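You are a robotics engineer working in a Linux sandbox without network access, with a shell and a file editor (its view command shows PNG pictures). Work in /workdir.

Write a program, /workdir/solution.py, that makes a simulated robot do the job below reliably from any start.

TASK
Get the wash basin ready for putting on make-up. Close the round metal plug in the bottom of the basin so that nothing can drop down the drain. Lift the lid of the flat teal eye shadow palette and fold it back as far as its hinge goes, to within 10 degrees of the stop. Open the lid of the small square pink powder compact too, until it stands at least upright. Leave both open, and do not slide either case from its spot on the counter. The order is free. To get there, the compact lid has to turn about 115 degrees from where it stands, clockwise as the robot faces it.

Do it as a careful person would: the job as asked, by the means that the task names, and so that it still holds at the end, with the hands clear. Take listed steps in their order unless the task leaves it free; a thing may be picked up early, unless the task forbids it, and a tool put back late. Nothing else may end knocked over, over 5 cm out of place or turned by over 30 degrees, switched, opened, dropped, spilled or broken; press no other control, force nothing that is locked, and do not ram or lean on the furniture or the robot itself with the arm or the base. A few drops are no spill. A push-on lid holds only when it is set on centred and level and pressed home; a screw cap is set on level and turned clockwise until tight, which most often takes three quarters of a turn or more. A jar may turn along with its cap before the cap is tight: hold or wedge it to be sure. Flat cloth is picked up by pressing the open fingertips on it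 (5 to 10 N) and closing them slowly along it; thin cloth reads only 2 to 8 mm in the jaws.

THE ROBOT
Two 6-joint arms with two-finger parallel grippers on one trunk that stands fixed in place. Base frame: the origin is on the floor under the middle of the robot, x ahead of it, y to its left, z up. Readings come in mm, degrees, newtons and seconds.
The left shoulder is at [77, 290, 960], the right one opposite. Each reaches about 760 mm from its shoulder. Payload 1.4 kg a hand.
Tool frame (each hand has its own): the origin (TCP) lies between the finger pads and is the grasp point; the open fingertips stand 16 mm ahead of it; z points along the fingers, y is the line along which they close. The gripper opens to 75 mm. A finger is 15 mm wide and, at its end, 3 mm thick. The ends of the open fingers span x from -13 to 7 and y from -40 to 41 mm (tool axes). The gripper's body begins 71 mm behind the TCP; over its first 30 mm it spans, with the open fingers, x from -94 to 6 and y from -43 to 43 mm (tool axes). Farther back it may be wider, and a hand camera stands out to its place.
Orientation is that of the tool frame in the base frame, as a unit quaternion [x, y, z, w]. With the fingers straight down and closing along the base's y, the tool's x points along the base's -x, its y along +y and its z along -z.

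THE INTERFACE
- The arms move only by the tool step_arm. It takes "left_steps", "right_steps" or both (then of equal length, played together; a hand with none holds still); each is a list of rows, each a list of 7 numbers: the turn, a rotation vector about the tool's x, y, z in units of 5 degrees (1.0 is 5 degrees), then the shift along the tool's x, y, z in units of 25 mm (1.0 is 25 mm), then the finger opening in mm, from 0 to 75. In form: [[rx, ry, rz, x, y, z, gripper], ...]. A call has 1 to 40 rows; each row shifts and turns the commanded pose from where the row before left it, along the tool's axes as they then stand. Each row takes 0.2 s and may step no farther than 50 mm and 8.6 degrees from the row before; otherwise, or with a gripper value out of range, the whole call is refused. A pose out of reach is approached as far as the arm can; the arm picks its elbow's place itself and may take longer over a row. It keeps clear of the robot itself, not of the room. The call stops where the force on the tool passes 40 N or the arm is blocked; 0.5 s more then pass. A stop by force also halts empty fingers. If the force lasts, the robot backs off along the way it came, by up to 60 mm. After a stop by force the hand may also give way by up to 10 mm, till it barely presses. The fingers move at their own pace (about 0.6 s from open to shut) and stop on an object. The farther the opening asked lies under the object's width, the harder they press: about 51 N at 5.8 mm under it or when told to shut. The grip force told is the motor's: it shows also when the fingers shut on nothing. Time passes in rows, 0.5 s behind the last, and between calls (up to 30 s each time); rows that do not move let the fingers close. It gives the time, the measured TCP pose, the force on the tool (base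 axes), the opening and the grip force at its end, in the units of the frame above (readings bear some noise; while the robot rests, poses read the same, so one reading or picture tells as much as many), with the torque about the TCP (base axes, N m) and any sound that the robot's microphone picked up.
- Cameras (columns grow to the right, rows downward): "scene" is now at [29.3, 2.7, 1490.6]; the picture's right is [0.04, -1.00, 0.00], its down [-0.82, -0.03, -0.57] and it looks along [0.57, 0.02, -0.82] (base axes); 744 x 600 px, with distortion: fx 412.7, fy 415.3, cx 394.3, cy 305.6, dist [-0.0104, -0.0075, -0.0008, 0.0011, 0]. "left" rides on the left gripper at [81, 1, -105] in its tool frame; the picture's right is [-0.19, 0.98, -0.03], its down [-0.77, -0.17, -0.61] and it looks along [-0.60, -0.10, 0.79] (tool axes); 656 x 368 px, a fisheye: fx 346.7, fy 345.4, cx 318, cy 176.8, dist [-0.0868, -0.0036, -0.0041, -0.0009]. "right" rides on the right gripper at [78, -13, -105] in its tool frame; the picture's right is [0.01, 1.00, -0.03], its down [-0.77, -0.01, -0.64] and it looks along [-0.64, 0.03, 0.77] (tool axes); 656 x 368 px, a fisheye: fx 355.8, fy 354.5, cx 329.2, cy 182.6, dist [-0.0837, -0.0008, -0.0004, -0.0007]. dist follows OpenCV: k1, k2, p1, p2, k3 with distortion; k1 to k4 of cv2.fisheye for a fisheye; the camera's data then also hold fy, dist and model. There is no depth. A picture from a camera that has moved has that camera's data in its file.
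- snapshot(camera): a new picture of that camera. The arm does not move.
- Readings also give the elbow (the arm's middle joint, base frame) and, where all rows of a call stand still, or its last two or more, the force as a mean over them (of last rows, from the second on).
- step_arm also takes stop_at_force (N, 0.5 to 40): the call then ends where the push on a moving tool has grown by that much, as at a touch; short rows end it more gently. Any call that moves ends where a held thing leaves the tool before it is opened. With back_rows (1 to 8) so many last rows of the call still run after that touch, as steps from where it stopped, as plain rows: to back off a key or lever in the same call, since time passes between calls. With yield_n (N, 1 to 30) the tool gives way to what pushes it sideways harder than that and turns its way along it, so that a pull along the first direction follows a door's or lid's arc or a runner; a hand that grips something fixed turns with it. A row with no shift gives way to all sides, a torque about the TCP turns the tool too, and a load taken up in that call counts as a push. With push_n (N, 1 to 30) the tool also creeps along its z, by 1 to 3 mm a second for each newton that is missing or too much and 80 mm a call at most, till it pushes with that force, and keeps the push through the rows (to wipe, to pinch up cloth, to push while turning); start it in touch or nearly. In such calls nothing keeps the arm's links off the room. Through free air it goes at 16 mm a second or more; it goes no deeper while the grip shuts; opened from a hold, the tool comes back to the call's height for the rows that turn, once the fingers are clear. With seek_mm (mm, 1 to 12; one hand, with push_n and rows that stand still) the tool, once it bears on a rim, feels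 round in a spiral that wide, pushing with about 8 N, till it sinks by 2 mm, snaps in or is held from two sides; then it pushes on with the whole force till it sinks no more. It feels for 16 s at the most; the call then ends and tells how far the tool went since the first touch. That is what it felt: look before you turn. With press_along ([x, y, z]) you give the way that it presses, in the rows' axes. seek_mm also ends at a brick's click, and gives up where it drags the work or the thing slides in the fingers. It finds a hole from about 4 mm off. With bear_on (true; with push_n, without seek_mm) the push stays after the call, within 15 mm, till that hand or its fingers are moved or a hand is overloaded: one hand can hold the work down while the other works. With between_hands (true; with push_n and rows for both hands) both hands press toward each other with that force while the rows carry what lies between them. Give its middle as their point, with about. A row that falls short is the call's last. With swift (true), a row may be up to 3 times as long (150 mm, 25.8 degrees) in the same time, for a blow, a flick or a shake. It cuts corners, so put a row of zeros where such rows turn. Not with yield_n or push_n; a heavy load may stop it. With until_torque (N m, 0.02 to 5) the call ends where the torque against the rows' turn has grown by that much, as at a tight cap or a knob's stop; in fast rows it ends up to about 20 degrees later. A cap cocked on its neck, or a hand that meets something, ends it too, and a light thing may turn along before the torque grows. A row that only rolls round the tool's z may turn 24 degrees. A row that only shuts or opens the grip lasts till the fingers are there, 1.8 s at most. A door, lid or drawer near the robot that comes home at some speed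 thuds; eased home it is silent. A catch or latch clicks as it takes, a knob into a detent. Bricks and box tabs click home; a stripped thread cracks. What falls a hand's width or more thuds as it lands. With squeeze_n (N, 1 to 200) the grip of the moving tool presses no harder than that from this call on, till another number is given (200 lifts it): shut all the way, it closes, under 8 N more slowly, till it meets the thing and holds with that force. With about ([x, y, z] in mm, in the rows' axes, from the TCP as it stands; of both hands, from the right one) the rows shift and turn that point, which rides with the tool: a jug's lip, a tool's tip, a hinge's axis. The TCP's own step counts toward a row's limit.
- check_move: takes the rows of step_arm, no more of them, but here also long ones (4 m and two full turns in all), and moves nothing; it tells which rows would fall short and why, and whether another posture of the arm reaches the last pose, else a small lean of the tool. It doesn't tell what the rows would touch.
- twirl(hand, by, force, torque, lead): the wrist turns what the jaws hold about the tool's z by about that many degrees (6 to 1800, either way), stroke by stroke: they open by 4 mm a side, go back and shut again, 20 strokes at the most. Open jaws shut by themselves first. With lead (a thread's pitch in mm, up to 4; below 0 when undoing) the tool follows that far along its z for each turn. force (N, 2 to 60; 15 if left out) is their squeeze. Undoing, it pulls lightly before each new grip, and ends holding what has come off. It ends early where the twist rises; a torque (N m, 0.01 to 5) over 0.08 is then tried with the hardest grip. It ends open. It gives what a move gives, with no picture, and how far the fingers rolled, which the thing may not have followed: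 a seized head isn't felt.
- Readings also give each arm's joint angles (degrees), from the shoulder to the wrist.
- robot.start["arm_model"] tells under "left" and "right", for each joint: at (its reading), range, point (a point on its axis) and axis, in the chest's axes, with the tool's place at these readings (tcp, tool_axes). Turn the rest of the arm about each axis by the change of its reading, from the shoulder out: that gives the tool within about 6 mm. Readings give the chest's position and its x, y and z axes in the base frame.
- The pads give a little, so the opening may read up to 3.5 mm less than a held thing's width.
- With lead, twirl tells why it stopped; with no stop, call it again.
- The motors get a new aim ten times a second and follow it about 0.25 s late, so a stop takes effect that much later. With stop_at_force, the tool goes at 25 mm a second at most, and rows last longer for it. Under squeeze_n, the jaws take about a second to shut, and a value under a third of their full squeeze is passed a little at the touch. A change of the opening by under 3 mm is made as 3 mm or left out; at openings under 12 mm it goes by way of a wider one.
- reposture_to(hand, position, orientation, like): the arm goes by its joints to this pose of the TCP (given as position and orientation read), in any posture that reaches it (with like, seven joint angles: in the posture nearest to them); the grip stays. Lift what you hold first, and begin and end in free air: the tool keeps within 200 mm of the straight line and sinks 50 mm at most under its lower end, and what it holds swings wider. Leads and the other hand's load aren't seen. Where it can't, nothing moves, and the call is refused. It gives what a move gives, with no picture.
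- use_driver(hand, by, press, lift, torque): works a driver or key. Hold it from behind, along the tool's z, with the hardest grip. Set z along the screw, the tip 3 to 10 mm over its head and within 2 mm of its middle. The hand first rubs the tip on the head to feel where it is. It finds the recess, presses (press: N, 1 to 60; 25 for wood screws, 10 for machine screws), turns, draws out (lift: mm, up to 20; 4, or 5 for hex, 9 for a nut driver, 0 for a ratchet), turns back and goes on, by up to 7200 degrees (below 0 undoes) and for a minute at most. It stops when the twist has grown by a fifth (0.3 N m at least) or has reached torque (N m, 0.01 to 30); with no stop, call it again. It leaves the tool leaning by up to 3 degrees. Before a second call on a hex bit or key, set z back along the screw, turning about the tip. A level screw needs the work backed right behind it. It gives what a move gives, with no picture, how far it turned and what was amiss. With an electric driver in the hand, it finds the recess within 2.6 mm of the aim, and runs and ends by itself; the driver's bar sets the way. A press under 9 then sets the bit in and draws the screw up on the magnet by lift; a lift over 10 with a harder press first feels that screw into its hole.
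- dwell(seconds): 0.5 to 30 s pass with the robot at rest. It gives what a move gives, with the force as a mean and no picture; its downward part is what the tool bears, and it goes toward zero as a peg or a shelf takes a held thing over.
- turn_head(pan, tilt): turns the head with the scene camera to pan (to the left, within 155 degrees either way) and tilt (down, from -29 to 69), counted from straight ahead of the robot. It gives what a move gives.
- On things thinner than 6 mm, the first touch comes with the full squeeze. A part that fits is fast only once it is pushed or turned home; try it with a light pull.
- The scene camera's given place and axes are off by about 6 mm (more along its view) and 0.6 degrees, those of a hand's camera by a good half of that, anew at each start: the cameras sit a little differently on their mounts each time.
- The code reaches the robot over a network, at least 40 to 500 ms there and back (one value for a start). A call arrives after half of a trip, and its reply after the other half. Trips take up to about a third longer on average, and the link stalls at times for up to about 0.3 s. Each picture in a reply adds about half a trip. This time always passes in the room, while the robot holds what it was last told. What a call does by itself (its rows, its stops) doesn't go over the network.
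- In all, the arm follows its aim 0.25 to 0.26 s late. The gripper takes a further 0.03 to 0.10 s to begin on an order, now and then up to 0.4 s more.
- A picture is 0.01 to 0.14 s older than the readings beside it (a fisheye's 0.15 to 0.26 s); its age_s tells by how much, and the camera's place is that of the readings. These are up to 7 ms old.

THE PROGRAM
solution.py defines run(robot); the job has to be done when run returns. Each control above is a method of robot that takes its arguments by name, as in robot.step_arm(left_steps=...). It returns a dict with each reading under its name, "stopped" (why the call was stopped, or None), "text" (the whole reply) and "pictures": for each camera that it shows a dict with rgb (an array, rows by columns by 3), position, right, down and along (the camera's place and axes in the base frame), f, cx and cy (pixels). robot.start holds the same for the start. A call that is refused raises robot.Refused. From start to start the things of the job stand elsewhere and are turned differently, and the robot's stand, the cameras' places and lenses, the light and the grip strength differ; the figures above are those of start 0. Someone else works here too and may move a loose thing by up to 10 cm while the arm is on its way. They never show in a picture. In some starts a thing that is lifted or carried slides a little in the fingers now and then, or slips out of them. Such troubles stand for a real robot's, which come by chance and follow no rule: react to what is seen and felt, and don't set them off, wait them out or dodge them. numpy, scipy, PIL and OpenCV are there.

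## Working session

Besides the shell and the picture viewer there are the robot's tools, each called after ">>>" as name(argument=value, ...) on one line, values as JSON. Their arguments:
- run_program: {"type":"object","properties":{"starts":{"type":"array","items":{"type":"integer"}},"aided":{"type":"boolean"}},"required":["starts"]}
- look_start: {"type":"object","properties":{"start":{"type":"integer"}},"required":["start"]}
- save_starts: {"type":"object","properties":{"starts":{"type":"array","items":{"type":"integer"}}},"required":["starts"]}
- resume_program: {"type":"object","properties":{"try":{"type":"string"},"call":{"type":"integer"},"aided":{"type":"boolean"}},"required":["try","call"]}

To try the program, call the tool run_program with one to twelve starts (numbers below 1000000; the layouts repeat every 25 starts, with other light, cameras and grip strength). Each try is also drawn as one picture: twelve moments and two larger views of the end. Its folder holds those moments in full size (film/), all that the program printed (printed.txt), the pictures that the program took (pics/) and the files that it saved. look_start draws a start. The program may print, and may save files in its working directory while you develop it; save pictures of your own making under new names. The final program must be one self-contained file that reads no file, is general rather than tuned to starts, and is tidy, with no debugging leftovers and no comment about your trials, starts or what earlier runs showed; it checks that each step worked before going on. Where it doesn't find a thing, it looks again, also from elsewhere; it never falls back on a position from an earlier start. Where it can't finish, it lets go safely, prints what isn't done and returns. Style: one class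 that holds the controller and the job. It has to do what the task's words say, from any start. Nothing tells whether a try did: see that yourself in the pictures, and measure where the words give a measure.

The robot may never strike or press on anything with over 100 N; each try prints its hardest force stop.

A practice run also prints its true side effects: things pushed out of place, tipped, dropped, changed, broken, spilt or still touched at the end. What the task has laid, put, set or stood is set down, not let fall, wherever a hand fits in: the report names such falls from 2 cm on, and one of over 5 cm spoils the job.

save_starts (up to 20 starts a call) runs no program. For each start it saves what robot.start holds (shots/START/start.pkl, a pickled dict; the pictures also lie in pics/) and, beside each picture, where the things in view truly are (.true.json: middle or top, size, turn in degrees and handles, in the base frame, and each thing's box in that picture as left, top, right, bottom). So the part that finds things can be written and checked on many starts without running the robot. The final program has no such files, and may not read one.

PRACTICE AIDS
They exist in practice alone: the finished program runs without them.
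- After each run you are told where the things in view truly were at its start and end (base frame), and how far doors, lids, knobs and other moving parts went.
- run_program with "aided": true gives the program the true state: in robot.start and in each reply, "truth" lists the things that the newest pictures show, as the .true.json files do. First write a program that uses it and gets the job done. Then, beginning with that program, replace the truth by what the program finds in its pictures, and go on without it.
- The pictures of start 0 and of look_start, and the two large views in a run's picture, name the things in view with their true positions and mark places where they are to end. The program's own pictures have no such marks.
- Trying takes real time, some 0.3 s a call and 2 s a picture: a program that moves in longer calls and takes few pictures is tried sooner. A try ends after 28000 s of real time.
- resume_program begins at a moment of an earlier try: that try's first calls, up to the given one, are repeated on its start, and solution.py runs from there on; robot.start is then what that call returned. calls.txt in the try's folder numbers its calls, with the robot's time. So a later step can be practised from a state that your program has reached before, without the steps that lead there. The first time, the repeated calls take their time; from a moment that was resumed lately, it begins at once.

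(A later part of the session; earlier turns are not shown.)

```bash
cd /workdir && cat src/a_head.py src/b_ways.py src/g_run.py
```

```text
"""Closes the basin's plug and opens the eye shadow palette and the powder compact.

Lengths are in mm, angles in degrees, poses are 4 x 4 matrices. A case's frame lies in the middle
of its underside: x along the hinge, y toward the tab, z up.
"""
from functools import cache
from itertools import accumulate, product
from types import SimpleNamespace

import cv2
import numpy as np
from scipy.optimize import least_squares
from scipy.spatial.transform import Rotation

X, Y, Z = np.eye(3)
ORIGIN = np.zeros(3)
HANDS = ("left", "right")
OTHER = {"left": "right", "right": "left"}
MIRROR = {"left": -1, "right": 1}
JOINT_RANGE = np.array([[-148, 173], [-88, 118], [2, 175], [-88, 88], [2, 178], [-118, 118]], float)
STRAIGHT_ELBOW = 13.8
JOINT_PLAY = np.array([0.17, 0.75, 0.18, 0.1, 0.06, 0.15])  # half the dead band that friction makes
JOINT_STIFFNESS = np.array([80, 80, 80, 10, 10, 10]) * 1000.0  # N mm per radian
MOST_LEAD = np.array([1.8, 2.6, 3, 2.8, 2, 2])
PARKED = np.array([12, -32, 97, 10, 70, 0.0])
TIP, EYE = np.array([0, 0, 16.0]), np.array([85, 0, -108.0])
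# Spheres (x, y, z, radius) round the gripper's body, the wrist and the camera, in the tool frame.
HAND_SPHERES = np.array([[x, y, z, 14] for x, z in ((-76, -72), (-8, -48), (-16, -76)) for y in (-46, 46)]
                        + [[-44, 0, -122, 32], [-44, 0, -166, 42], [42, 0, -112, 16], [*EYE, 22]], float)
FINGER_SPHERES = np.array([[x, y, z, r] for x, z, r in ((-3, 2, 14), (-22, -32, 24)) for y in (-38, 38)], float)
SHUT_FINGERS = np.array([[x, y * (3 + back / 10), 16 - back]
                         for back in range(0, 40, 2) for x in (6, -5 - 0.92 * back) for y in (-1, 1)])
FINGER_SHAPE = np.array([[6, 0, 16], [-5, 0, 16], [-85, 0, -71], [6, 0, -71.0]])


def unit(v):
    return np.asarray(v, float) / np.linalg.norm(v, axis=-1, keepdims=True)


def pose(position=ORIGIN, rotation=np.eye(3)):
    result = np.eye(4)
    result[:3, :3], result[:3, 3] = rotation, position
    return result


def turn(axis, degrees, about=ORIGIN):
    rotation = Rotation.from_rotvec(unit(axis) * np.radians(degrees)).as_matrix()
    return pose(about - rotation @ about, rotation)


def axes(z, x):
    """Rotation with this z axis and an x axis as near as can be to the one given."""
    z = unit(z)
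    x = unit(x - z * (x @ z))
    return np.column_stack([x, np.cross(z, x), z])


def apply(frame, points):
    return np.asarray(points, float) @ frame[:3, :3].T + frame[:3, 3]


def inverse(frame):
    return pose(-frame[:3, :3].T @ frame[:3, 3], frame[:3, :3].T)


def twist(frame):
    """The rotation vector of a pose, in degrees."""
    return np.degrees(Rotation.from_matrix(frame[:3, :3]).as_rotvec())


def nudge(x, about=ORIGIN):
    """Pose that turns by the rotation vector x[3:6] about a point and shifts by x[:3]."""
    rotation = Rotation.from_rotvec(np.radians(x[3:6])).as_matrix()
    return pose(x[:3] + about - rotation @ about, rotation)


def spin(index, radians):
    """Rotation about the x, y or z axis."""
    c, s = np.cos(radians), np.sin(radians)
    i, j = (index + 1) % 3, (index + 2) % 3
    result = np.eye(3)
    result[i, i], result[j, j], result[j, i], result[i, j] = c, c, s, -s
    return result


def from_box(points, low, high):
    return np.linalg.norm(np.maximum(0, np.maximum(np.subtract(low, points), points - high)), axis=-1)


def sphere_gap(first, second):
    return (np.linalg.norm(first[0][:, None] - second[0], axis=-1) - first[1][:, None] - second[1]).min()


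WRIST_TO_TOOL = pose([166.3, 0, -44], spin(1, np.pi / 2))


def shoulder(hand):
    return np.array([60, -300 * MIRROR[hand], 960.0])


def chain(hand, joints):
    """Forward kinematics: the tool's pose, and a point on and the axis of each joint."""
    s, q = MIRROR[hand], np.radians(joints)
    links = (([0, 0, 0], 2, s, 0), ([20, 0, 0], 1, 1, 0), ([0, 0, 264], 1, 1, np.pi / 2),
             ([245, 0, 60], 1, 1, 0), ([74, 0, 0], 2, -s, np.pi / 2), ([0, 0, 0], 0, s, 0))
    point, rotation, points, directions = shoulder(hand), np.eye(3), [], []
    for angle, (offset, index, sign, zero) in zip(q, links):
        point = point + rotation @ offset
        points.append(point)
        directions.append(sign * rotation[:, index])
        rotation = rotation @ spin(index, sign * (angle - zero))
    return pose(point, rotation) @ WRIST_TO_TOOL, np.array(points), np.array(directions)


def joints_for(hand, tool):
    """Inverse kinematics; the farther a pose lies out of reach, the more the elbow comes out overstretched."""
    s, wrist = MIRROR[hand], tool @ inverse(WRIST_TO_TOOL)
    w = wrist[:3, 3] - shoulder(hand)
    yaw = np.arctan2(w[1], w[0])
    local = spin(2, -yaw) @ wrist[:3, :3]
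    pitch, swing = np.arctan2(-local[2, 0], local[0, 0]), np.arcsin(np.clip(local[1, 0], -1, 1))
    rest = (spin(1, pitch) @ spin(2, swing)).T @ local
    out, up = np.hypot(w[0], w[1]) - 20 - 74 * np.cos(pitch), w[2] + 74 * np.sin(pitch)
    upper, fore = 264, np.hypot(245, 60)
    cosine = (out ** 2 + up ** 2 - upper ** 2 - fore ** 2) / (2 * upper * fore)
    bend = np.arccos(max(cosine, -1)) if cosine < 1 else -min(np.arccosh(cosine), 1.5)
    lift = np.arctan2(out, up) - np.arctan2(fore * np.sin(bend), upper + fore * np.cos(bend))
    elbow = bend + np.arctan2(60, 245)
    return np.degrees([s * yaw, lift, elbow, pitch - lift - elbow + np.pi / 2, np.pi / 2 - s * swing,
                       s * np.arctan2(rest[2, 1], rest[1, 1])])


def jacobian(hand, joints, point):
    """Motion of a tool point (mm per radian) and turn of the tool, for each joint."""
    tool, points, directions = chain(hand, joints)
    return np.vstack([np.cross(directions, apply(tool, point) - points).T, directions.T])



NEARLY_SHUT, AJAR, TIPPED = 18, 60, 4
TIGHT = 73.2  # from this span on, the open jaws go over a case only when they are square to it
DRAG_RADIUS = 46  # how far from the palette's middle the counter's friction acts
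OPEN_ENOUGH = {"palette": 108, "compact": 94}


def case_spheres(case):
    """Spheres (x, y, z, radius) that cover a case."""
    width, depth = CASE_SIZE[case.kind]
    base = np.array(list(product(np.linspace(12 - width / 2, width / 2 - 12, 4), (12 - depth / 2, depth / 2 - 12), [10]))) * case.scale
    return np.c_[apply(case.frame, np.vstack([base, apply(lid_swing(case, case.lid), base)])), np.full(16, 18)]


def finger_gap(first, second):
    """Distance between the fingers of two tool poses, as seen along the case's depth."""
    if abs(first[:3, 1] @ second[:3, 1]) < 0.5:
        return np.inf
    shapes = [apply(tool, FINGER_SHAPE)[:, [0, 2]] for tool in (first, second)]
    normals = unit(np.vstack([np.roll(shape, 1, 0) - shape for shape in shapes])) @ [[0, 1], [-1, 0]]
    a, b = (shape @ normals.T for shape in shapes)
    return np.maximum(a.min(0) - b.max(0), b.min(0) - a.max(0)).max()


def edge_grip(case, x, lean, side, depth, up=1, roll=0, across=Y):
    """A pinch on two opposite edges of the shut case, from above (up = 1) or from below.

    With a roll above 0 the rear finger reaches deeper; depth is that of the other one. Where the
    jaws barely fit, the way brings the deeper finger to its edge first.
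    """
    length = CASE_SIZE[case.kind] @ across[:2]
    span = length + TAB_LENGTH * (up > 0 and abs(x) < 5) * across[1]
    spare, along, lead = 75 - span * case.scale, np.cross(across, Z), -1 if roll < 0 else 1
    full, edge = depth + span * np.sin(np.radians(abs(roll))), case.scale * (length / 2 if lead > 0 else span - length / 2)

    def stage(sunk, gap, tilt):
        tip = x * along - lead * (edge + gap) * across + (LID_TOP * case.scale * (up > 0) - up * sunk) * Z
        return turn(along, up * tilt, tip) @ astride(tip + 37.5 * lead * across, lean, side, up, across)

    way = [stage(-14, spare / 2, roll), stage(full, spare / 2, roll)]
    if spare < 12:
        way[:1] = [stage(-10, 6, 11 * lead), stage(8, 6, 11 * lead), stage(8, -1.5, 11 * lead), stage(max(full, 10), -1.5, roll)]
    if span * case.scale > TIGHT:
        way[3:] = [stage(3.5 + 1.3 * tilt, -2.5, tilt * lead) for tilt in (6, 3.5, 1.5)] + [stage(6, -1.5, 0), stage(min(full, 9), 0, 0)]
    tab = apply(inverse(way[-1]), list(product((-7.5, 7.5), [0], (13, 17))))[:, [0, 2]].tolist()
    grazes = span == length and max(cv2.pointPolygonTest(np.float32(FINGER_SHAPE[:, [0, 2]]), p, True) for p in tab) > -4
    part = lid_swing(case, case.lid * (up > 0))
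    return SimpleNamespace(way=part @ way, frame=part @ way[-1], later=[], normal=up * part[:3, 2], rise=25, span=span,
                           opening=75, part="lid" if up > 0 else "base", lid=case.lid,
                           cost=0.1 * abs(lean) + 0.15 * abs(x) + 100 * grazes * across[1])


def face_grip(case, x, lean, side, lid):
    """A pinch on both faces of the lid when it stands at this angle."""
    front = CASE_SIZE[case.kind][1] * case.scale / 2
    edge = lid_swing(case, lid) @ pose([x, front, (HINGE_HEIGHT + LID_TOP) * case.scale / 2], spin(0, -np.pi / 2))
    way = [edge @ astride(-0.7 * front * Z, lean, side) @ pose(back * unit(EYE - TIP)) for back in (25, 0)]
    return SimpleNamespace(way=way, frame=way[-1], later=[], normal=edge[:3, 2], rise=-10, span=LID_TOP - HINGE_HEIGHT,
                           opening=40, part="faces", lid=lid, place=(x, lean, side), cost=0.1 * abs(lean) + 0.3 * abs(x))


def clamped(held, swing):
    """A case in the tool's frame with its lid flat between the jaws, and the changes still open to it."""
    lid = lid_swing(held, held.lid)
    normal = (held.frame @ lid)[:3, 2]
    frame = nudge(np.r_[ORIGIN, np.degrees(np.cross(normal, Y) * np.sign(normal[1]))]) @ held.frame
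    frame[1, 3] -= apply(frame @ lid, Z * (HINGE_HEIGHT + LID_TOP) * held.scale / 2)[1]

    def about(axis, point):
        return np.r_[np.radians(np.cross(axis, Z * BASE_TOP - point)), axis]

    pinch, spread = inverse(frame)[:3, 3], np.zeros((7, 7))
    spread[:3, :3] = lid[:3, :3] * [3, 3, 0.7]
    spread[:6, 3:6] = np.transpose([about(axis, pinch) for axis in (lid[:3, :3] * [0.5, 0.5, 2]).T])
    spread[:, 6] = np.r_[about(-swing * X, hinge(held)), swing]
    return changed(held, frame=frame), spread


def standing(case, stance, droop):
    """The motion that stands the case's lid at an angle to the counter, the base hanging down to its front edge."""
    front = Y * CASE_SIZE[case.kind][1] * case.scale / 2
    return turn(X, -droop, front) @ lid_swing(case, stance + droop - case.lid)


def in_gap(case, place, stance, radius, angle):
    """The tool with its fingers at an angle to the base and their tips between base and lid, as counted from the hinge."""
    rotation = face_grip(case, *place, stance).frame[:3, :3]
    return pose(apply(lid_swing(case, angle), hinge(case) + [place[0], radius, 0]), rotation) @ pose(-TIP)


def lid_spread(case, place, stance):
    """Shut fingertips that come down on the base. As they part, one turns the lid back and the other keeps the base down."""
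    depth = CASE_SIZE[case.kind][1] * case.scale
    end, slant = np.radians([STOP + 2 if case.kind == "palette" else STOP - 3, stance])
    sides = np.cos([end - slant, slant]) / np.sin(end)
    span = min(80, (depth - 9) / sides.max())
    out, apart = span * sides[0], spin(0, slant)[:, 2]
    way = [in_gap(case, place, stance, *at) for at in ((depth + 18, case.lid / 2), (out + 12, min(25, case.lid / 2)), (out, 0))]
    frame = way[2] = pose(3 * apart + (1.5 + 5.5 * abs(way[2][2, 0])) * Z) @ way[2]
    return SimpleNamespace(way=way, frame=frame, later=[pose((span - 6) / 2 * apart) @ frame], stroke=(span - 6) * apart,
                           normal=Z, rise=15, opening=0, span=0, part="none",
                           cost=0.4 * abs(place[0]) + 0.1 * abs(place[1]) + 0.7 * abs(stance - 56))


def lid_push(case, place, stance):
    """Shut fingertips that push the lid back near its edge, while its own weight keeps the base down."""
    lever = CASE_SIZE[case.kind][1] * case.scale - 14
    frame, *later = (in_gap(case, place, stance + (STOP - angle) / 4, lever, angle) for angle in np.linspace(case.lid - 13, STOP + 2, 7))
    return SimpleNamespace(way=[in_gap(case, place, stance + (STOP + 13 - case.lid) / 4, lever + 32, case.lid / 2), frame],
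                           frame=frame, later=later, stroke=None, normal=Z, rise=15, opening=0, span=0, part="none",
                           cost=0.8 * abs(place[0]) + 0.1 * abs(place[1]) + 0.2 * stance + 12)


def rim_pushes(case, degrees):
    """Pushes on the sides of a shut case that turn it by an angle, each about the pivot that friction gives it."""
    half = np.r_[CASE_SIZE[case.kind], 0] * case.scale / 2
    for (normal, share, rub), side in product(((Y, 0.8, 0), (Y, 0.55, 0.3), (Y, 0.3, 0.3), (X, 0.55, 0.85)), (1, -1)):
        outward, along = side * normal, np.sign(degrees) * side * np.cross(Z, normal)
        point, force = half * (outward + share * along) + LID_TOP * case.scale * Z, rub * along - outward
        pivot = np.cross(Z, force) * DRAG_RADIUS ** 2 / np.cross(point, force)[2]
        yield SimpleNamespace(point=point, outward=outward, pivot=pivot, degrees=degrees, motion=turn(Z, degrees, pivot))


def side_push(rotation, depth, point, outward, motions):
    """Shut fingertips that come down beside a point of the lid's rim and follow it through the case's motions."""
    fingers = SHUT_FINGERS @ rotation.T
    lowest = fingers[fingers[:, 2].argmin()]
    low = fingers[fingers[:, 2] < lowest[2] + depth - 1]
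    touch = low[(low @ outward).argmin()]
    frame = pose(point - [*touch[:2], lowest[2] + depth], rotation)
    before, slant = pose((2 + depth / 3) * outward) @ frame, np.degrees(np.arccos(rotation[2] @ unit(EYE - TIP)))
    return SimpleNamespace(way=[pose((depth + 12) * Z) @ before, before], frame=before, normal=Z, rise=20, opening=0, span=0,
                           part="none", later=[pose(apply(motion, point) - point) @ frame for motion in motions],
                           cost=0.3 * (lowest - touch) @ outward + 12 - depth + 0.05 * slant + 3 * max(0, slant - 72))


def stand_off(case, grip):
    """The pose before a grip's way in from which the camera sees the whole case, the fingers well clear of it."""
    start = grip.way[0]
    shifts = np.array(list(product(range(-60, 161, 10), [0], range(-160, 1, 10))), float)
    shifts = shifts[shifts @ start[:3, :3].T @ grip.normal >= grip.rise]
    points = apply(inverse(start), case_spheres(changed(case, frame=np.eye(4)))[:, :3]) - shifts[:, None]
    bearings = np.degrees(np.arctan2(EYE[0] - points[..., 0], points[..., 2] - EYE[2]))
    hidden = np.maximum(0, np.abs(bearings - 38) - 18).mean(1)
    near = np.maximum(0, 65 - np.linalg.norm((points - TIP)[..., ::2], axis=-1).min(1))
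    return start @ pose(shifts[np.argmin(40 * hidden + 10 * near + np.linalg.norm(shifts, axis=1))])

    # ---- turning the palette

    def pushing_rotations(self, case, step):
        """Turns of the tool, in the base frame, with the fingers slanting down toward a case."""
        angles = list(product(range(-30, 31, step), range(110, 161, 5), range(-90, 91, 15)))
        toward = axes(Z, case.frame[:3, 3] - shoulder(self.nearer_hand(case)))
        return toward @ Rotation.from_euler("ZYZ", angles, degrees=True).as_matrix()

    def turning_plan(self, case, spot, degrees, ease):
        """The cost and the first of up to three pushes that turn the palette by an angle and keep it on its spot."""
        def stray(before, frame):
            left = apply(inverse(self.room) @ frame, corners)[:, 1]
            out, way = np.linalg.norm(frame[:2, 3] - [spot[:2], before[:2, 3]], axis=1)
            return 4 + 0.2 * way + max(0, out - 18) ** 2 / 8 + max(0, left.max() - 346) + 2 * max(0, 240 - left.mean())

        corners = np.r_[CASE_SIZE[case.kind], 0] * case.scale / 2 * list(product((-1, 1), (-1, 1), [0]))
        away = unit((spot - shoulder(self.nearer_hand(case)))[:2])
        pushes, plans = [push for sixths in range(1, 7) for push in rim_pushes(case, degrees * sixths / 6)], []
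        for plan in (plan for count in (1, 2, 3) for plan in product(pushes, repeat=count)):
            if abs(sum(push.degrees for push in plan) - degrees) < 0.1:
                frames = list(accumulate([case.frame] + [push.motion for push in plan], np.matmul))
                offset = frames[-1][:2, 3] - spot[:2]
                plans.append((sum(map(stray, frames, frames[1:])) + 0.4 * np.linalg.norm(offset) + max(0, offset @ away), plan, frames))
        best = (np.inf, None)
        for cost, plan, frames in sorted(plans, key=lambda item: item[0]):
            for push, *ends in zip(plan, frames, frames[1:]):
                for frame in ends:
                    if cost < min(best[0], 120):
                        tip = apply(frame, push.point + push.outward * (5 + 12 * max(0, frame[:2, :3] @ push.outward @ away)))
                        cost += 0.4 * max(0, 15 - ease(*(tip[:2] / 8).round() * 8))
            if cost < min(best[0], 120):
                best = cost, plan[0]
        return best

    def shove(self, case, angles):
        """Makes the first push toward the easiest of these turns. Returns the palette as it then lies and the turn's sense."""
        @cache
        def ease(x, y):
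            pokes = [side_push(rotation, 6, LID_TOP * Z, ORIGIN, []) for rotation in self.pushing_rotations(case, 30)]
            return self.best_grip(pose([x, y, spot[2]]), pokes, [hand]).score

        hand, spot = self.nearer_hand(case), self.homes.get(case.kind, case).frame[:3, 3]
        push = min((self.turning_plan(case, spot, angle, ease) for angle in angles), key=lambda plan: plan[0], default=(0, None))[1]
        if push is None:
            return case, 0
        motions = [turn(Z, angle, push.pivot) for angle in np.linspace(0, push.degrees, 5)[1:]]
        ways = product(case.frame[:3, :3].T @ self.pushing_rotations(case, 15), (6, 11))
        grip = self.best_grip(case.frame, [side_push(*way, push.point, push.outward, motions) for way in ways], [hand])
        frame = self.approach(case, grip).frame
        for tool in grip.later:
            self.settle(hand, frame @ tool, tries=2, within=3, mm=4)
        self.move(hand, pose(30 * Z) @ self.aim[hand], mm=8)
        self.withdraw(hand)
        self.travel(hand, PARKED)
        return self.spot_again(case), np.sign(push.degrees)

    def swivel(self, case):
        """Turns the palette on its spot if the jaws can't get across it as it lies. Returns it as it then lies."""
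        def score(frame):
            return self.best_grip(frame, grips, [self.nearer_hand(case)]).score

        grips, spot, senses = self.lifting_grips(case), self.homes.get(case.kind, case).frame[:3, 3], (1, -1)
        for count in range(11):
            if case.kind == "compact" or not any(senses) or score(case.frame) > (-8 - 1.5 * count if count else -22):
                break
            home = pose(spot, case.frame[:3, :3])
            goals = [max((score(home @ turn(Z, sense * angle)) - angle, sense * (angle + 4)) for angle in range(10, 91, 5))
                     for sense in senses]
            case, *senses = self.shove(case, [angle for worth, angle in goals if worth > -100])
        return case

    def swivel_back(self, kind):
        """Turns a palette that has stayed shut back to the way it lay."""
        case = self.inspect(kind)
        for _ in range(10):
            angle = twist(inverse(case.frame) @ self.homes[kind].frame)[2]
            if abs(angle) < 10:
                return
            case, sense = self.shove(case, [angle])
            if not sense:
                break
        raise RuntimeError("the fingers don't get it round")

    # ---- the job

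    def pick_up(self, kind):
        """Lifts a shut case. Returns the grip for setting it down again and its spot as that arm reads it."""
        case = self.swivel(self.inspect(kind))
        home = self.homes.get(kind, case).frame
        lifting, setting = max(([self.best_grip(case.frame, self.lifting_grips(case), [hand]),
                                 self.best_grip(home, self.setting_grips(case), [hand])] for hand in HANDS),
                               key=lambda pair: pair[0].score + pair[1].score)
        if setting.score == -np.inf:
            raise RuntimeError("no hand could set it down open")
        spot = self.take(case, lifting)
        self.lift(lifting.hand)
        return setting, spot @ inverse(case.frame) @ home

    def straighten(self, case, grip):
        """Lifts the open case by its lid and sets it on its spot anew."""
        error = inverse(case.frame) @ self.homes[case.kind].frame
        self.take(case, grip)
        spot = self.carried(grip.hand).frame @ nudge(0.8 * np.r_[error[:3, 3], twist(error)])
        self.lift(grip.hand, 20 + STOP - case.lid)
        self.review(grip.hand, swing=30)
        self.set_down(grip.hand, spot, case.lid + TIPPED / 2)

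    def spread(self, hand, stroke):
        """Parts the fingers and shuts them again; the lower tip presses down where it is while the upper one makes the stroke."""
        start = self.aim[hand]
        for share in np.linspace(0, 1, 7):
            self.opening[hand] = share * np.linalg.norm(stroke)
            self.move(hand, self.loaded(hand, pose(share / 2 * stroke) @ start, -2 * Z), mm=5)
        self.opening[hand] = 0.0
        self.move(hand, *[pose(stroke / 2) @ start] * 3, mm=8)

    def fold_back(self, case):
        """Turns the half-open lid farther back, with the fingers between it and the base."""
        grip = self.best_grip(case.frame, self.folding_grips(case))
        case, hand = self.approach(case, grip), grip.hand
        if grip.stroke is None:
            for tool in grip.later:
                self.settle(hand, case.frame @ tool, tries=2, within=2, mm=4)
        else:
            self.spread(hand, case.frame[:3, :3] @ grip.stroke)
        self.exits[hand] = unit(EYE - TIP) + 0.7 * lid_swing(case, STOP / 2)[:3, 1] @ grip.frame[:3, :3]
        self.withdraw(hand)
        self.grip(hand, 50)
        fits = [self.track(hand, changed(case, lid=lid), 1.5 * NEAR, least=0) for lid in np.linspace(15, STOP - 2, 5)]
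        self.lids[case.kind] = min(fits, key=lambda fit: fit.miss).lid

    def open_case(self, kind):
        for attempt in range(6):
            if self.lids.get(kind, 0) < NEARLY_SHUT:
                setting, spot = self.pick_up(kind)
                self.open_in_hands(setting)
                self.set_down(setting.hand, spot, setting.lid)
            case = self.from_above(changed(self.homes[kind], lid=self.lids[kind]))
            error, self.lids[kind] = inverse(case.frame) @ self.homes[kind].frame, case.lid
            astray = max(np.linalg.norm(error[:2, 3]), abs(twist(error)[2]))
            if case.lid < NEARLY_SHUT:
                continue
            grip = self.best_grip(case.frame, [face_grip(case, *place, case.lid) for place in self.lid_places(case)])
            if astray > 14 + attempt and grip.score > -60:
                self.straighten(case, grip)
            elif case.lid < OPEN_ENOUGH[kind]:
                self.fold_back(case)
            elif astray < 20:
                return
            else:
                raise RuntimeError("it is open but stands off its spot")
        raise RuntimeError("it doesn't stay wide open on its spot")

    def lay_down(self, hand):
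        """Lays a case that can't be opened on its spot, else in the bowl, in whatever way the hand can."""
        held = self.held[hand]
        home = self.homes[held.kind].frame
        places = (home, pose(self.room[:3, 3] - (PLUG_DEPTH - 15) * Z, home[:3, :3]))
        for place, tilt, yaw in product(places, (0, 180, 60, -60, 120, -120), sorted(range(-180, 180, 15), key=abs)):
            frame = place @ turn(Z, yaw) @ turn(X, tilt)
            frame[2, 3] += place[2, 3] + 10 - case_spheres(changed(held, frame=frame))[:, 2].min()
            postures = [joints_for(hand, pose(height * Z) @ frame @ inverse(held.frame)) for height in (0, 50)]
            if all(self.slack(q) > 6 and self.clearance(hand, q) > 15 for q in postures):
                return self.set_down(hand, frame, held.lid)
        raise RuntimeError(f"there is no place to lay the {held.kind} down")

    def clear_hands(self):
        for hand in sorted(HANDS, key=lambda side: (side in self.held, side in self.held and self.held[side].grip.part != "base")):
            if list(self.held) == [hand]:
                self.lay_down(hand)
            self.release(hand)
            self.travel(hand, PARKED)

    def attempt(self, name, step, *arguments):
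        """Tries a step up to three times and leaves the hands clear. Tells whether it is done."""
        for tries_left in (2, 1, 0):
            try:
                try:
                    step(*arguments)
                finally:
                    self.clear_hands()
                return True
            except (RuntimeError, self.robot.Refused) as trouble:
                print(f"{'Trying again' if tries_left else 'Not done'}: {name}, as {trouble}.")
        return False

    def work(self):
        if self.attempt("finding the plug and the cases, and so the whole job", self.survey):
            self.attempt("closing the plug", self.close_plug)
            for kind in ("compact", "palette"):
                self.attempt(f"opening the {kind}", self.open_case, kind)
            if "palette" in self.homes and self.lids.get("palette", 0) < NEARLY_SHUT:
                self.attempt("putting the shut palette straight", self.swivel_back, "palette")


def run(robot):
    Basin(robot).work()
```

```bash
cd /workdir && cat src/c_robot.py src/d_job.py
```

```text
class LidMisjudged(RuntimeError):
    """A look has shown the lid at another angle than was planned for."""


class Basin:
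    """The controller and the job."""

    def __init__(self, robot):
        self.robot = robot
        self.state = dict(robot.start)
        self.aim = {hand: self.tool(hand) for hand in HANDS}
        self.opening = {hand: 75.0 for hand in HANDS}
        self.way = {hand: np.zeros(6) for hand in HANDS}
        self.mount = {}
        self.held = {}
        self.seen = self.first_view = self.untouched = self.room = None
        self.bottle_front = 20
        self.homes = {}
        self.lids = {}
        self.exits = {}
        self.chance = np.random.default_rng(0)

    # ---- readings

    def tool(self, hand):
        return pose(self.state[hand + "_position"], Rotation.from_quat(self.state[hand + "_orientation"]).as_matrix())

    def joints(self, hand):
        read = np.delete(self.state[hand + "_joint angles"], 2)
        return read + np.clip(joints_for(hand, self.tool(hand)) - read, -0.3, 0.3) / 3

    def width(self, hand):
        return self.state[hand + "_gripper_width"]

    def lag(self, hand):
        """How far each joint stays behind its aim."""
        return joints_for(hand, self.aim[hand]) - self.joints(hand)

    def check_holds(self):
        lost = [self.held.pop(hand) for hand, held in list(self.held.items()) if self.width(hand) < 0.6 * held.width]
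        if lost:
            raise RuntimeError(f"the {lost[0].kind} has slipped from a hand")

    def look(self, name):
        self.state.update(self.robot.snapshot(camera=name))
        shot = self.state["pictures"][name]
        u, _, v = np.linalg.svd(np.column_stack([shot["right"], shot["down"], shot["along"]]))
        camera = self.tool(name) @ self.mount[name] if name in self.mount else pose(shot["position"], u @ v)
        matrix = np.array([[shot["f"], 0, shot["cx"]], [0, shot["fy"], shot["cy"]], [0, 0, 1]])
        self.seen = SimpleNamespace(rgb=np.asarray(shot["rgb"], np.float32), camera=camera, matrix=matrix,
                                    dist=np.array(shot["dist"], float), fisheye=shot["model"] == "fisheye")
        return self.seen

    # ---- motion

    def follow(self, paths, **options):
        """Plays a list of poses for each hand named. Returns why it stopped early, or None."""
        count = max(len(path) for path in paths.values())
        for first in range(0, count, 40):
            steps, aims = {}, {}
            for hand, path in paths.items():
                aims[hand], steps[hand + "_steps"] = self.aim[hand], []
                for index in range(first, min(count, first + 40)):
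                    target = path[min(index, len(path) - 1)]
                    change = inverse(aims[hand]) @ target
                    steps[hand + "_steps"].append(np.r_[twist(change) / 5, change[:3, 3] / 25, self.opening[hand]].tolist())
                    turned = joints_for(hand, target) - joints_for(hand, aims[hand])
                    aims[hand], self.way[hand] = target, np.clip(self.way[hand] + turned / JOINT_PLAY, -1, 1)
            self.state.update(self.robot.step_arm(**steps, **options))
            self.aim.update(aims)
            reason = self.state["stopped"] or ("out of reach" if "out of reach" in self.state["text"] else None)
            if reason:
                self.aim.update({hand: self.tool(hand) for hand in paths})
            self.check_holds()
            if reason:
                return reason
        return None

    def line(self, hand, *targets, mm=25, degrees=6):
        """Poses on straight lines from the hand's aim through the targets."""
        start, path = self.aim[hand], []
        for target in targets:
            shift, spun = target[:3, 3] - start[:3, 3], twist(target @ inverse(start))
            count = int(max(np.linalg.norm(shift) / mm, np.linalg.norm(spun) / degrees)) + 1
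            path += [nudge(np.r_[shift, spun] * step / count, start[:3, 3]) @ start for step in range(1, count + 1)]
            start = target
        return path

    def sweep(self, hand, *postures):
        """Poses that take the joints evenly from the hand's aim through the postures."""
        start, path = joints_for(hand, self.aim[hand]), []
        for posture in postures:
            count = int(np.abs(posture - start).max() / 5) + 1
            path += [chain(hand, q)[0] for q in np.linspace(start, posture, count + 1)[1:]]
            start = posture
        return self.line(hand, *path, mm=48, degrees=8.4)

    def move(self, hand, *targets, mm=25, degrees=6, **options):
        return self.follow({hand: self.line(hand, *targets, mm=mm, degrees=degrees)}, **options)

    def grip(self, hand, opening, **options):
        self.opening[hand] = float(opening)
        self.follow({hand: [self.aim[hand]] * 2}, **options)
        return self.width(hand)

    @staticmethod
    def loaded(hand, tool, force):
        """The aim at which the soft arm, staying in this pose, exerts a force with its fingertips."""
        q = joints_for(hand, tool)
        return chain(hand, q + np.degrees(force @ jacobian(hand, q, TIP)[:3] / JOINT_STIFFNESS))[0]

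    def press_on(self, hand, force):
        """Pushes with the fingertips for a moment. A hand that holds the work pushes back."""
        shares = np.r_[np.linspace(0, 1, 9), 1, 1, np.linspace(1, 0.15, 6)]
        self.follow({side: [self.loaded(side, self.aim[side], share * (force if side == hand else -force)) for share in shares]
                     for side in (hand, *self.held)})

    def settle(self, hand, target, point=TIP, tries=4, within=1.5, mm=8):
        """Brings a tool point to its place in the target pose, leaving the last millimetres to the light joints."""
        goal, wanted = apply(target, point), self.posture(hand, target, point)
        for _ in range(tries):
            q, here = self.joints(hand), apply(self.tool(hand), point)
            change = wanted - q
            coarse = np.linalg.norm(goal - here) > 9 or abs(change[1:4].sum()) > 3.5 or np.abs(change[[0, 4, 5]]).max() > 4
            change *= np.abs(change) > ([0.35, 0.5, 0, 0, 0, 0.4] if coarse else [0.5, 90, 90, 90, 0, 0.6])
            rest = goal - here - apply(chain(hand, q + change)[0], point) + apply(chain(hand, q)[0], point)
            light = np.radians(jacobian(hand, q + change, point)[:3]) * [0, 0, 1, 1, 1, 0]
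            change += light.T @ np.linalg.solve(light @ light.T + 0.3 * np.eye(3), rest - 0.3 * (not coarse) * (goal - here))
            lead = self.lag(hand) + JOINT_PLAY * (np.sign(change) - self.way[hand]) * (np.abs(change) > 0.5)
            lead = np.clip(lead, -MOST_LEAD, MOST_LEAD)
            count = int(max(np.linalg.norm(goal - here) / mm, np.abs(change).max() / 4)) + 1
            postures = [q + lead + change * min(1, step / count) for step in range(1, count + 2)]
            eased = postures[-1] - JOINT_PLAY * np.eye(6)[1] * (np.sign(change[1]) or self.way[hand][1])
            path = [chain(hand, posture)[0] for posture in postures + [eased, eased]]
            if self.move(hand, *path, mm=45) or "leant" in self.state["text"]:
                raise RuntimeError(f"the {hand} arm is in something's way")
            if np.linalg.norm(apply(self.tool(hand), point) - goal) < within:
                return

    # ---- planning

    @staticmethod
    def spheres(hand, posture):
        """Centres and radii of spheres that cover the arm down to the gripper's body."""
        tool, points, directions = chain(hand, posture)
        motor = apply(pose(points[4], axes(-MIRROR[hand] * directions[4], directions[3])), list(product((-17, 17), (-17, 17), [81])))
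        centres = np.vstack([apply(tool, HAND_SPHERES[:, :3]), motor, np.linspace(points[2], points[3], 5)])
        return centres, np.r_[HAND_SPHERES[:, 3], [16] * 4, 50, [42] * 4]

    def room_gap(self, points):
        """Distance of points from the robot's table, the walls and the fittings behind the bowl."""
        p = apply(inverse(self.room), points)
        taps = from_box(p, [60, -115, 0], [220, 60, 95])
        shelf = from_box(p, [135, -270, 215], [220, -85, 440])
        bottle = from_box(p, [self.bottle_front, -250, 0], [220, -155, 185])
        switches = from_box(p, [-290, 315, 360], [-190, 340, 440])
        table = from_box(points, [-200, -520, 880], [200, 520, 922])
        wall = 340 - p[:, 1] + np.maximum(0, -450 - p[:, 0])
        return np.min([wall, 205 - p[:, 0], taps, shelf, bottle, switches, table], axis=0)

    def clearance(self, hand, posture):
        """The arm's distance from the room; the counter, whose height is seen best, counts as 15 mm lower."""
        centres, radii = self.spheres(hand, posture)
        p = apply(inverse(self.room), centres)
        p[:, 2] += PLUG_DEPTH * np.maximum(0, 1 - (((p[:, :2] - [-22, 10]) / [130, 200]) ** 2).sum(1)) ** 0.75
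        counter = from_box(p, [-240, -285, -800], [220, 340, 0])
        return (np.minimum(self.room_gap(centres), 15 + np.where(counter > 0, counter, p[:, 2])) - radii).min()

    @staticmethod
    def slack(posture):
        """Degrees left to the nearest joint limit, or millimetres to the stretched arm."""
        bend = posture[2] - STRAIGHT_ELBOW
        return min((posture - JOINT_RANGE[:, 0]).min(), (JOINT_RANGE[:, 1] - posture).min(), bend * abs(bend) / 51)

    def posture(self, hand, target, point=TIP):
        """The joints for a pose. Where it is just out of reach, the tool tilts about a point, mostly in the jaws' plane."""
        def tilted(x):
            return joints_for(hand, target @ nudge(np.r_[ORIGIN, x * [0.25, 1, 0.25]], point))

        x = least_squares(lambda x: np.r_[x / 5, max(0, 5 - self.slack(tilted(x)))], ORIGIN).x
        if self.slack(tilted(x)) < 1 or np.linalg.norm(x) > 30:
            raise RuntimeError("a pose is out of reach")
        return tilted(x)

    def aside(self, hand, target):
        """A pose in free air, shifted as far as it takes to keep the arm clear of the room."""
        def crowding(shift):
            return np.r_[shift / 8, max(0, 25 - self.clearance(hand, joints_for(hand, pose(shift) @ target)))]

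        return pose(least_squares(crowding, ORIGIN).x) @ target

    def viewpoints(self, hand, target, distance=230):
        """Postures from which the hand's camera sees a point, the best first."""
        found = []
        for azimuth, elevation, roll, more in product(range(0, 360, 20), (40, 50, 60, 70), (-60, -30, 0, 30, 60), (0, 60)):
            sight = spin(2, np.radians(azimuth)) @ spin(1, np.radians(elevation)) @ X
            rotation = axes(sight, -Z) @ spin(2, np.radians(roll)) @ spin(1, np.radians(45))
            posture = joints_for(hand, pose(target - (distance + more) * sight - rotation @ EYE, rotation))
            if self.slack(posture) > 6 and self.clearance(hand, posture) > 35:
                found.append((0.15 * abs(roll) + 0.15 * more + 0.05 * abs(posture[5]) - elevation, posture))
        return [posture for _, posture in sorted(found, key=lambda item: item[0])]

    def tip_spheres(self, hand, posture):
        """Centres and radii of spheres that cover the fingers and what they hold."""
        balls = np.vstack([FINGER_SPHERES] + ([case_spheres(self.held[hand])] if hand in self.held else []))
        return apply(chain(hand, posture)[0], balls[:, :3]), balls[:, 3]

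    def route(self, hand, goal):
        """Postures that lead to a goal, by a detour where the room or the other arm is in the way."""
        def parts(side, posture):
            return [np.concatenate(both) for both in zip(self.spheres(side, posture), self.tip_spheres(side, posture))]

        def margins(posture):
            centres, radii = self.tip_spheres(hand, posture)
            free = (np.minimum(self.room_gap(centres), centres[:, 2] - self.room[2, 3] - 70) - radii).min()
            upright = (chain(hand, posture)[0] @ held.frame)[2, 2] if held and held.grip.part == "faces" else 1
            return self.clearance(hand, posture), free, sphere_gap(parts(hand, posture), other), 40 + 50 * upright

        def risk(stations):
            gaps = np.array([margins(q) for a, b in zip(stations, stations[1:]) for q in np.linspace(a, b, 10)])
            gone = np.cumsum(np.repeat(np.abs(np.diff(stations, axis=0)).max(1), 10) / 9 * (np.arange(len(gaps)) % 10 > 0))[:, None]
            wanted = np.minimum(np.minimum(gaps[0] + 0.5 * gone, gaps[-1] + 0.5 * (gone[-1] - gone)), 40)
            return (wanted - gaps).max()

        held, other = self.held.get(hand), parts(OTHER[hand], self.joints(OTHER[hand]))
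        best, least = np.linspace(self.joints(hand), goal, 4), np.inf
        for attempt in range(250):
            trial = best.copy()
            if attempt:
                trial[1:3] += self.chance.uniform() * (self.chance.normal(0, 14, (2, 6)) + self.chance.uniform(0, 0.4) * (PARKED - best[1:3]))
                trial[1:3] = np.clip(trial[1:3], JOINT_RANGE[:, 0] + [14, 14, 25, 14, 14, 14], JOINT_RANGE[:, 1] - 14)
            cost = risk(trial)
            if cost < least - 1:
                best, least = trial, cost
            if least < 4:
                break
        return best[1:]

    def travel(self, hand, goal):
        for _ in range(3):
            if np.abs(goal - self.joints(hand)).max() < 2:
                return
            reason = self.follow({hand: self.sweep(hand, *self.route(hand, goal))})
            if reason and "force" in reason:
                break
            if not reason:
                # In free air a large lag can only mean that the aim on record has drifted from the robot's own.
                self.aim[hand] = chain(hand, self.joints(hand) + np.clip(self.lag(hand), -MOST_LEAD / 2, MOST_LEAD / 2))[0]
                return
        raise RuntimeError(f"the {hand} arm was stopped on its way")

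    # ---- finding things

    def spot(self, kind):
        """Finds a shut case with the head's camera, turning the head and the arms aside if need be."""
        for attempt, pan in enumerate((None, 15, 45, -15)):
            if pan is not None:
                self.state.update(self.robot.turn_head(pan=pan, tilt=52))
            if attempt > 1:
                self.follow({hand: self.sweep(hand, PARKED - [0, 0, 8 * attempt, 0, 0, 0]) for hand in HANDS})
            view = self.look("scene")
            case = spot_case(view, kind, USUAL_COUNTER_HEIGHT)
            if case is not None:
                return changed(case, tab=tab_evidence(view, case))
        raise RuntimeError(f"the {kind} is nowhere to be seen")

    def spot_again(self, case):
        """Finds the shut palette after it has turned by less than a right angle."""
        found = self.spot(case.kind)
        return changed(found, frame=found.frame @ turn(Z, 180 * (found.frame[:3, 1] @ case.frame[:3, 1] < 0)))

    def survey(self):
        """Sets the room's frame: over the plug on the counter's level, x toward the taps."""
        self.calibrate()
        palette, compact = (self.spot(kind).frame[:3, 3] for kind in CASE_SIZE)
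        view = self.first_view = self.seen
        plug, clearness = spot_plug(view, (palette + compact) / 2 - PLUG_DEPTH * Z, 230)
        if clearness < 0.025:
            raise RuntimeError("the plug is nowhere to be seen")
        heading = edge_heading(view, plug + PLUG_DEPTH * Z)
        turns = [spin(2, heading + quarter * np.pi / 2) for quarter in range(4)]
        self.room = pose(plug + PLUG_DEPTH * Z, max(turns, key=lambda r: r[:, 1] @ (palette - compact)))
        self.bottle_front = max(20, apply(inverse(self.room), compact)[0] + 55)

    def calibrate(self):
        """Raises the hands and finds how their cameras sit, from the fingertips against changing backgrounds."""
        views = {hand: [] for hand in HANDS}
        for swing in (60, 45, 30, 15, 0):
            self.follow({hand: self.sweep(hand, PARKED + [0, 0, 0, swing, 0, 0]) for hand in HANDS})
            for hand in HANDS:
                views[hand].append(self.look(hand))
        for hand, (*others, view) in views.items():
            light = np.percentile([each.rgb.max(-1) for each in (*others, view)], 75, axis=0)
            self.mount[hand] = fit_mount(view, light, inverse(self.tool(hand)) @ view.camera)

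    def track(self, name, case, spread, least=0.18, any_lid=False):
        """The case as a new picture shows it; the columns of spread are the changes that are to be expected."""
        view, spread = self.look(name), spread * np.r_[np.ones(6), bool(case.lid)]
        rough = match_case(view, case, spread, any_lid) if case.lid or any_lid or spread.max() > 5 else case
        fit = fit_case(view, rough, np.clip(spread, -5, 5), (5, 3, 3) if rough.lid else (12, 6, 4, 3))
        if fit.support < 0.7 and rough is case:
            other = fit_case(view, match_case(view, case, 2 * spread), spread, (8, 4, 3))
            fit = other if other.miss < fit.miss - 0.15 else fit
        if fit.support < least:
            raise RuntimeError(f"the {name} camera has lost the {case.kind}")
        return fit

    @staticmethod
    def nearer_hand(case):
        return min(HANDS, key=lambda hand: np.linalg.norm(case.frame[:3, 3] - shoulder(hand)))

    def inspect(self, kind):
        """Finds a case and, from close by, the side that bears its tab."""
        case = self.spot(kind)
        centre = apply(case.frame, LID_TOP * Z)
        hand = self.nearer_hand(case)
        postures, tab = self.viewpoints(hand, centre), case.tab
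        for _ in range(4):
            if not postures:
                break
            self.travel(hand, postures[0])
            close = self.track(hand, case, FAR, least=0.5)
            tab = tab + tab_evidence(self.seen, close)
            if np.diff(np.sort(tab))[-1] > 0.12:
                break
            eyes = [apply(chain(hand, q)[0], EYE) for q in postures]
            postures = [q for q, eye in zip(postures, eyes) if np.linalg.norm(eye - eyes[0]) > 50]
        self.travel(hand, PARKED)
        if np.linalg.norm(self.spot(kind).frame[:3, 3] - case.frame[:3, 3]) > 5:
            raise RuntimeError(f"the {kind} has been moved")
        return changed(case, frame=case.frame @ turn(Z, 90 * np.argmax(tab)))

    def from_above(self, case):
        """The case where the head's camera sees it on the counter, with the arms out of the way."""
        for hand in HANDS:
            self.travel(hand, PARKED)
        return self.track("scene", case, ON_COUNTER, least=0.15)
```

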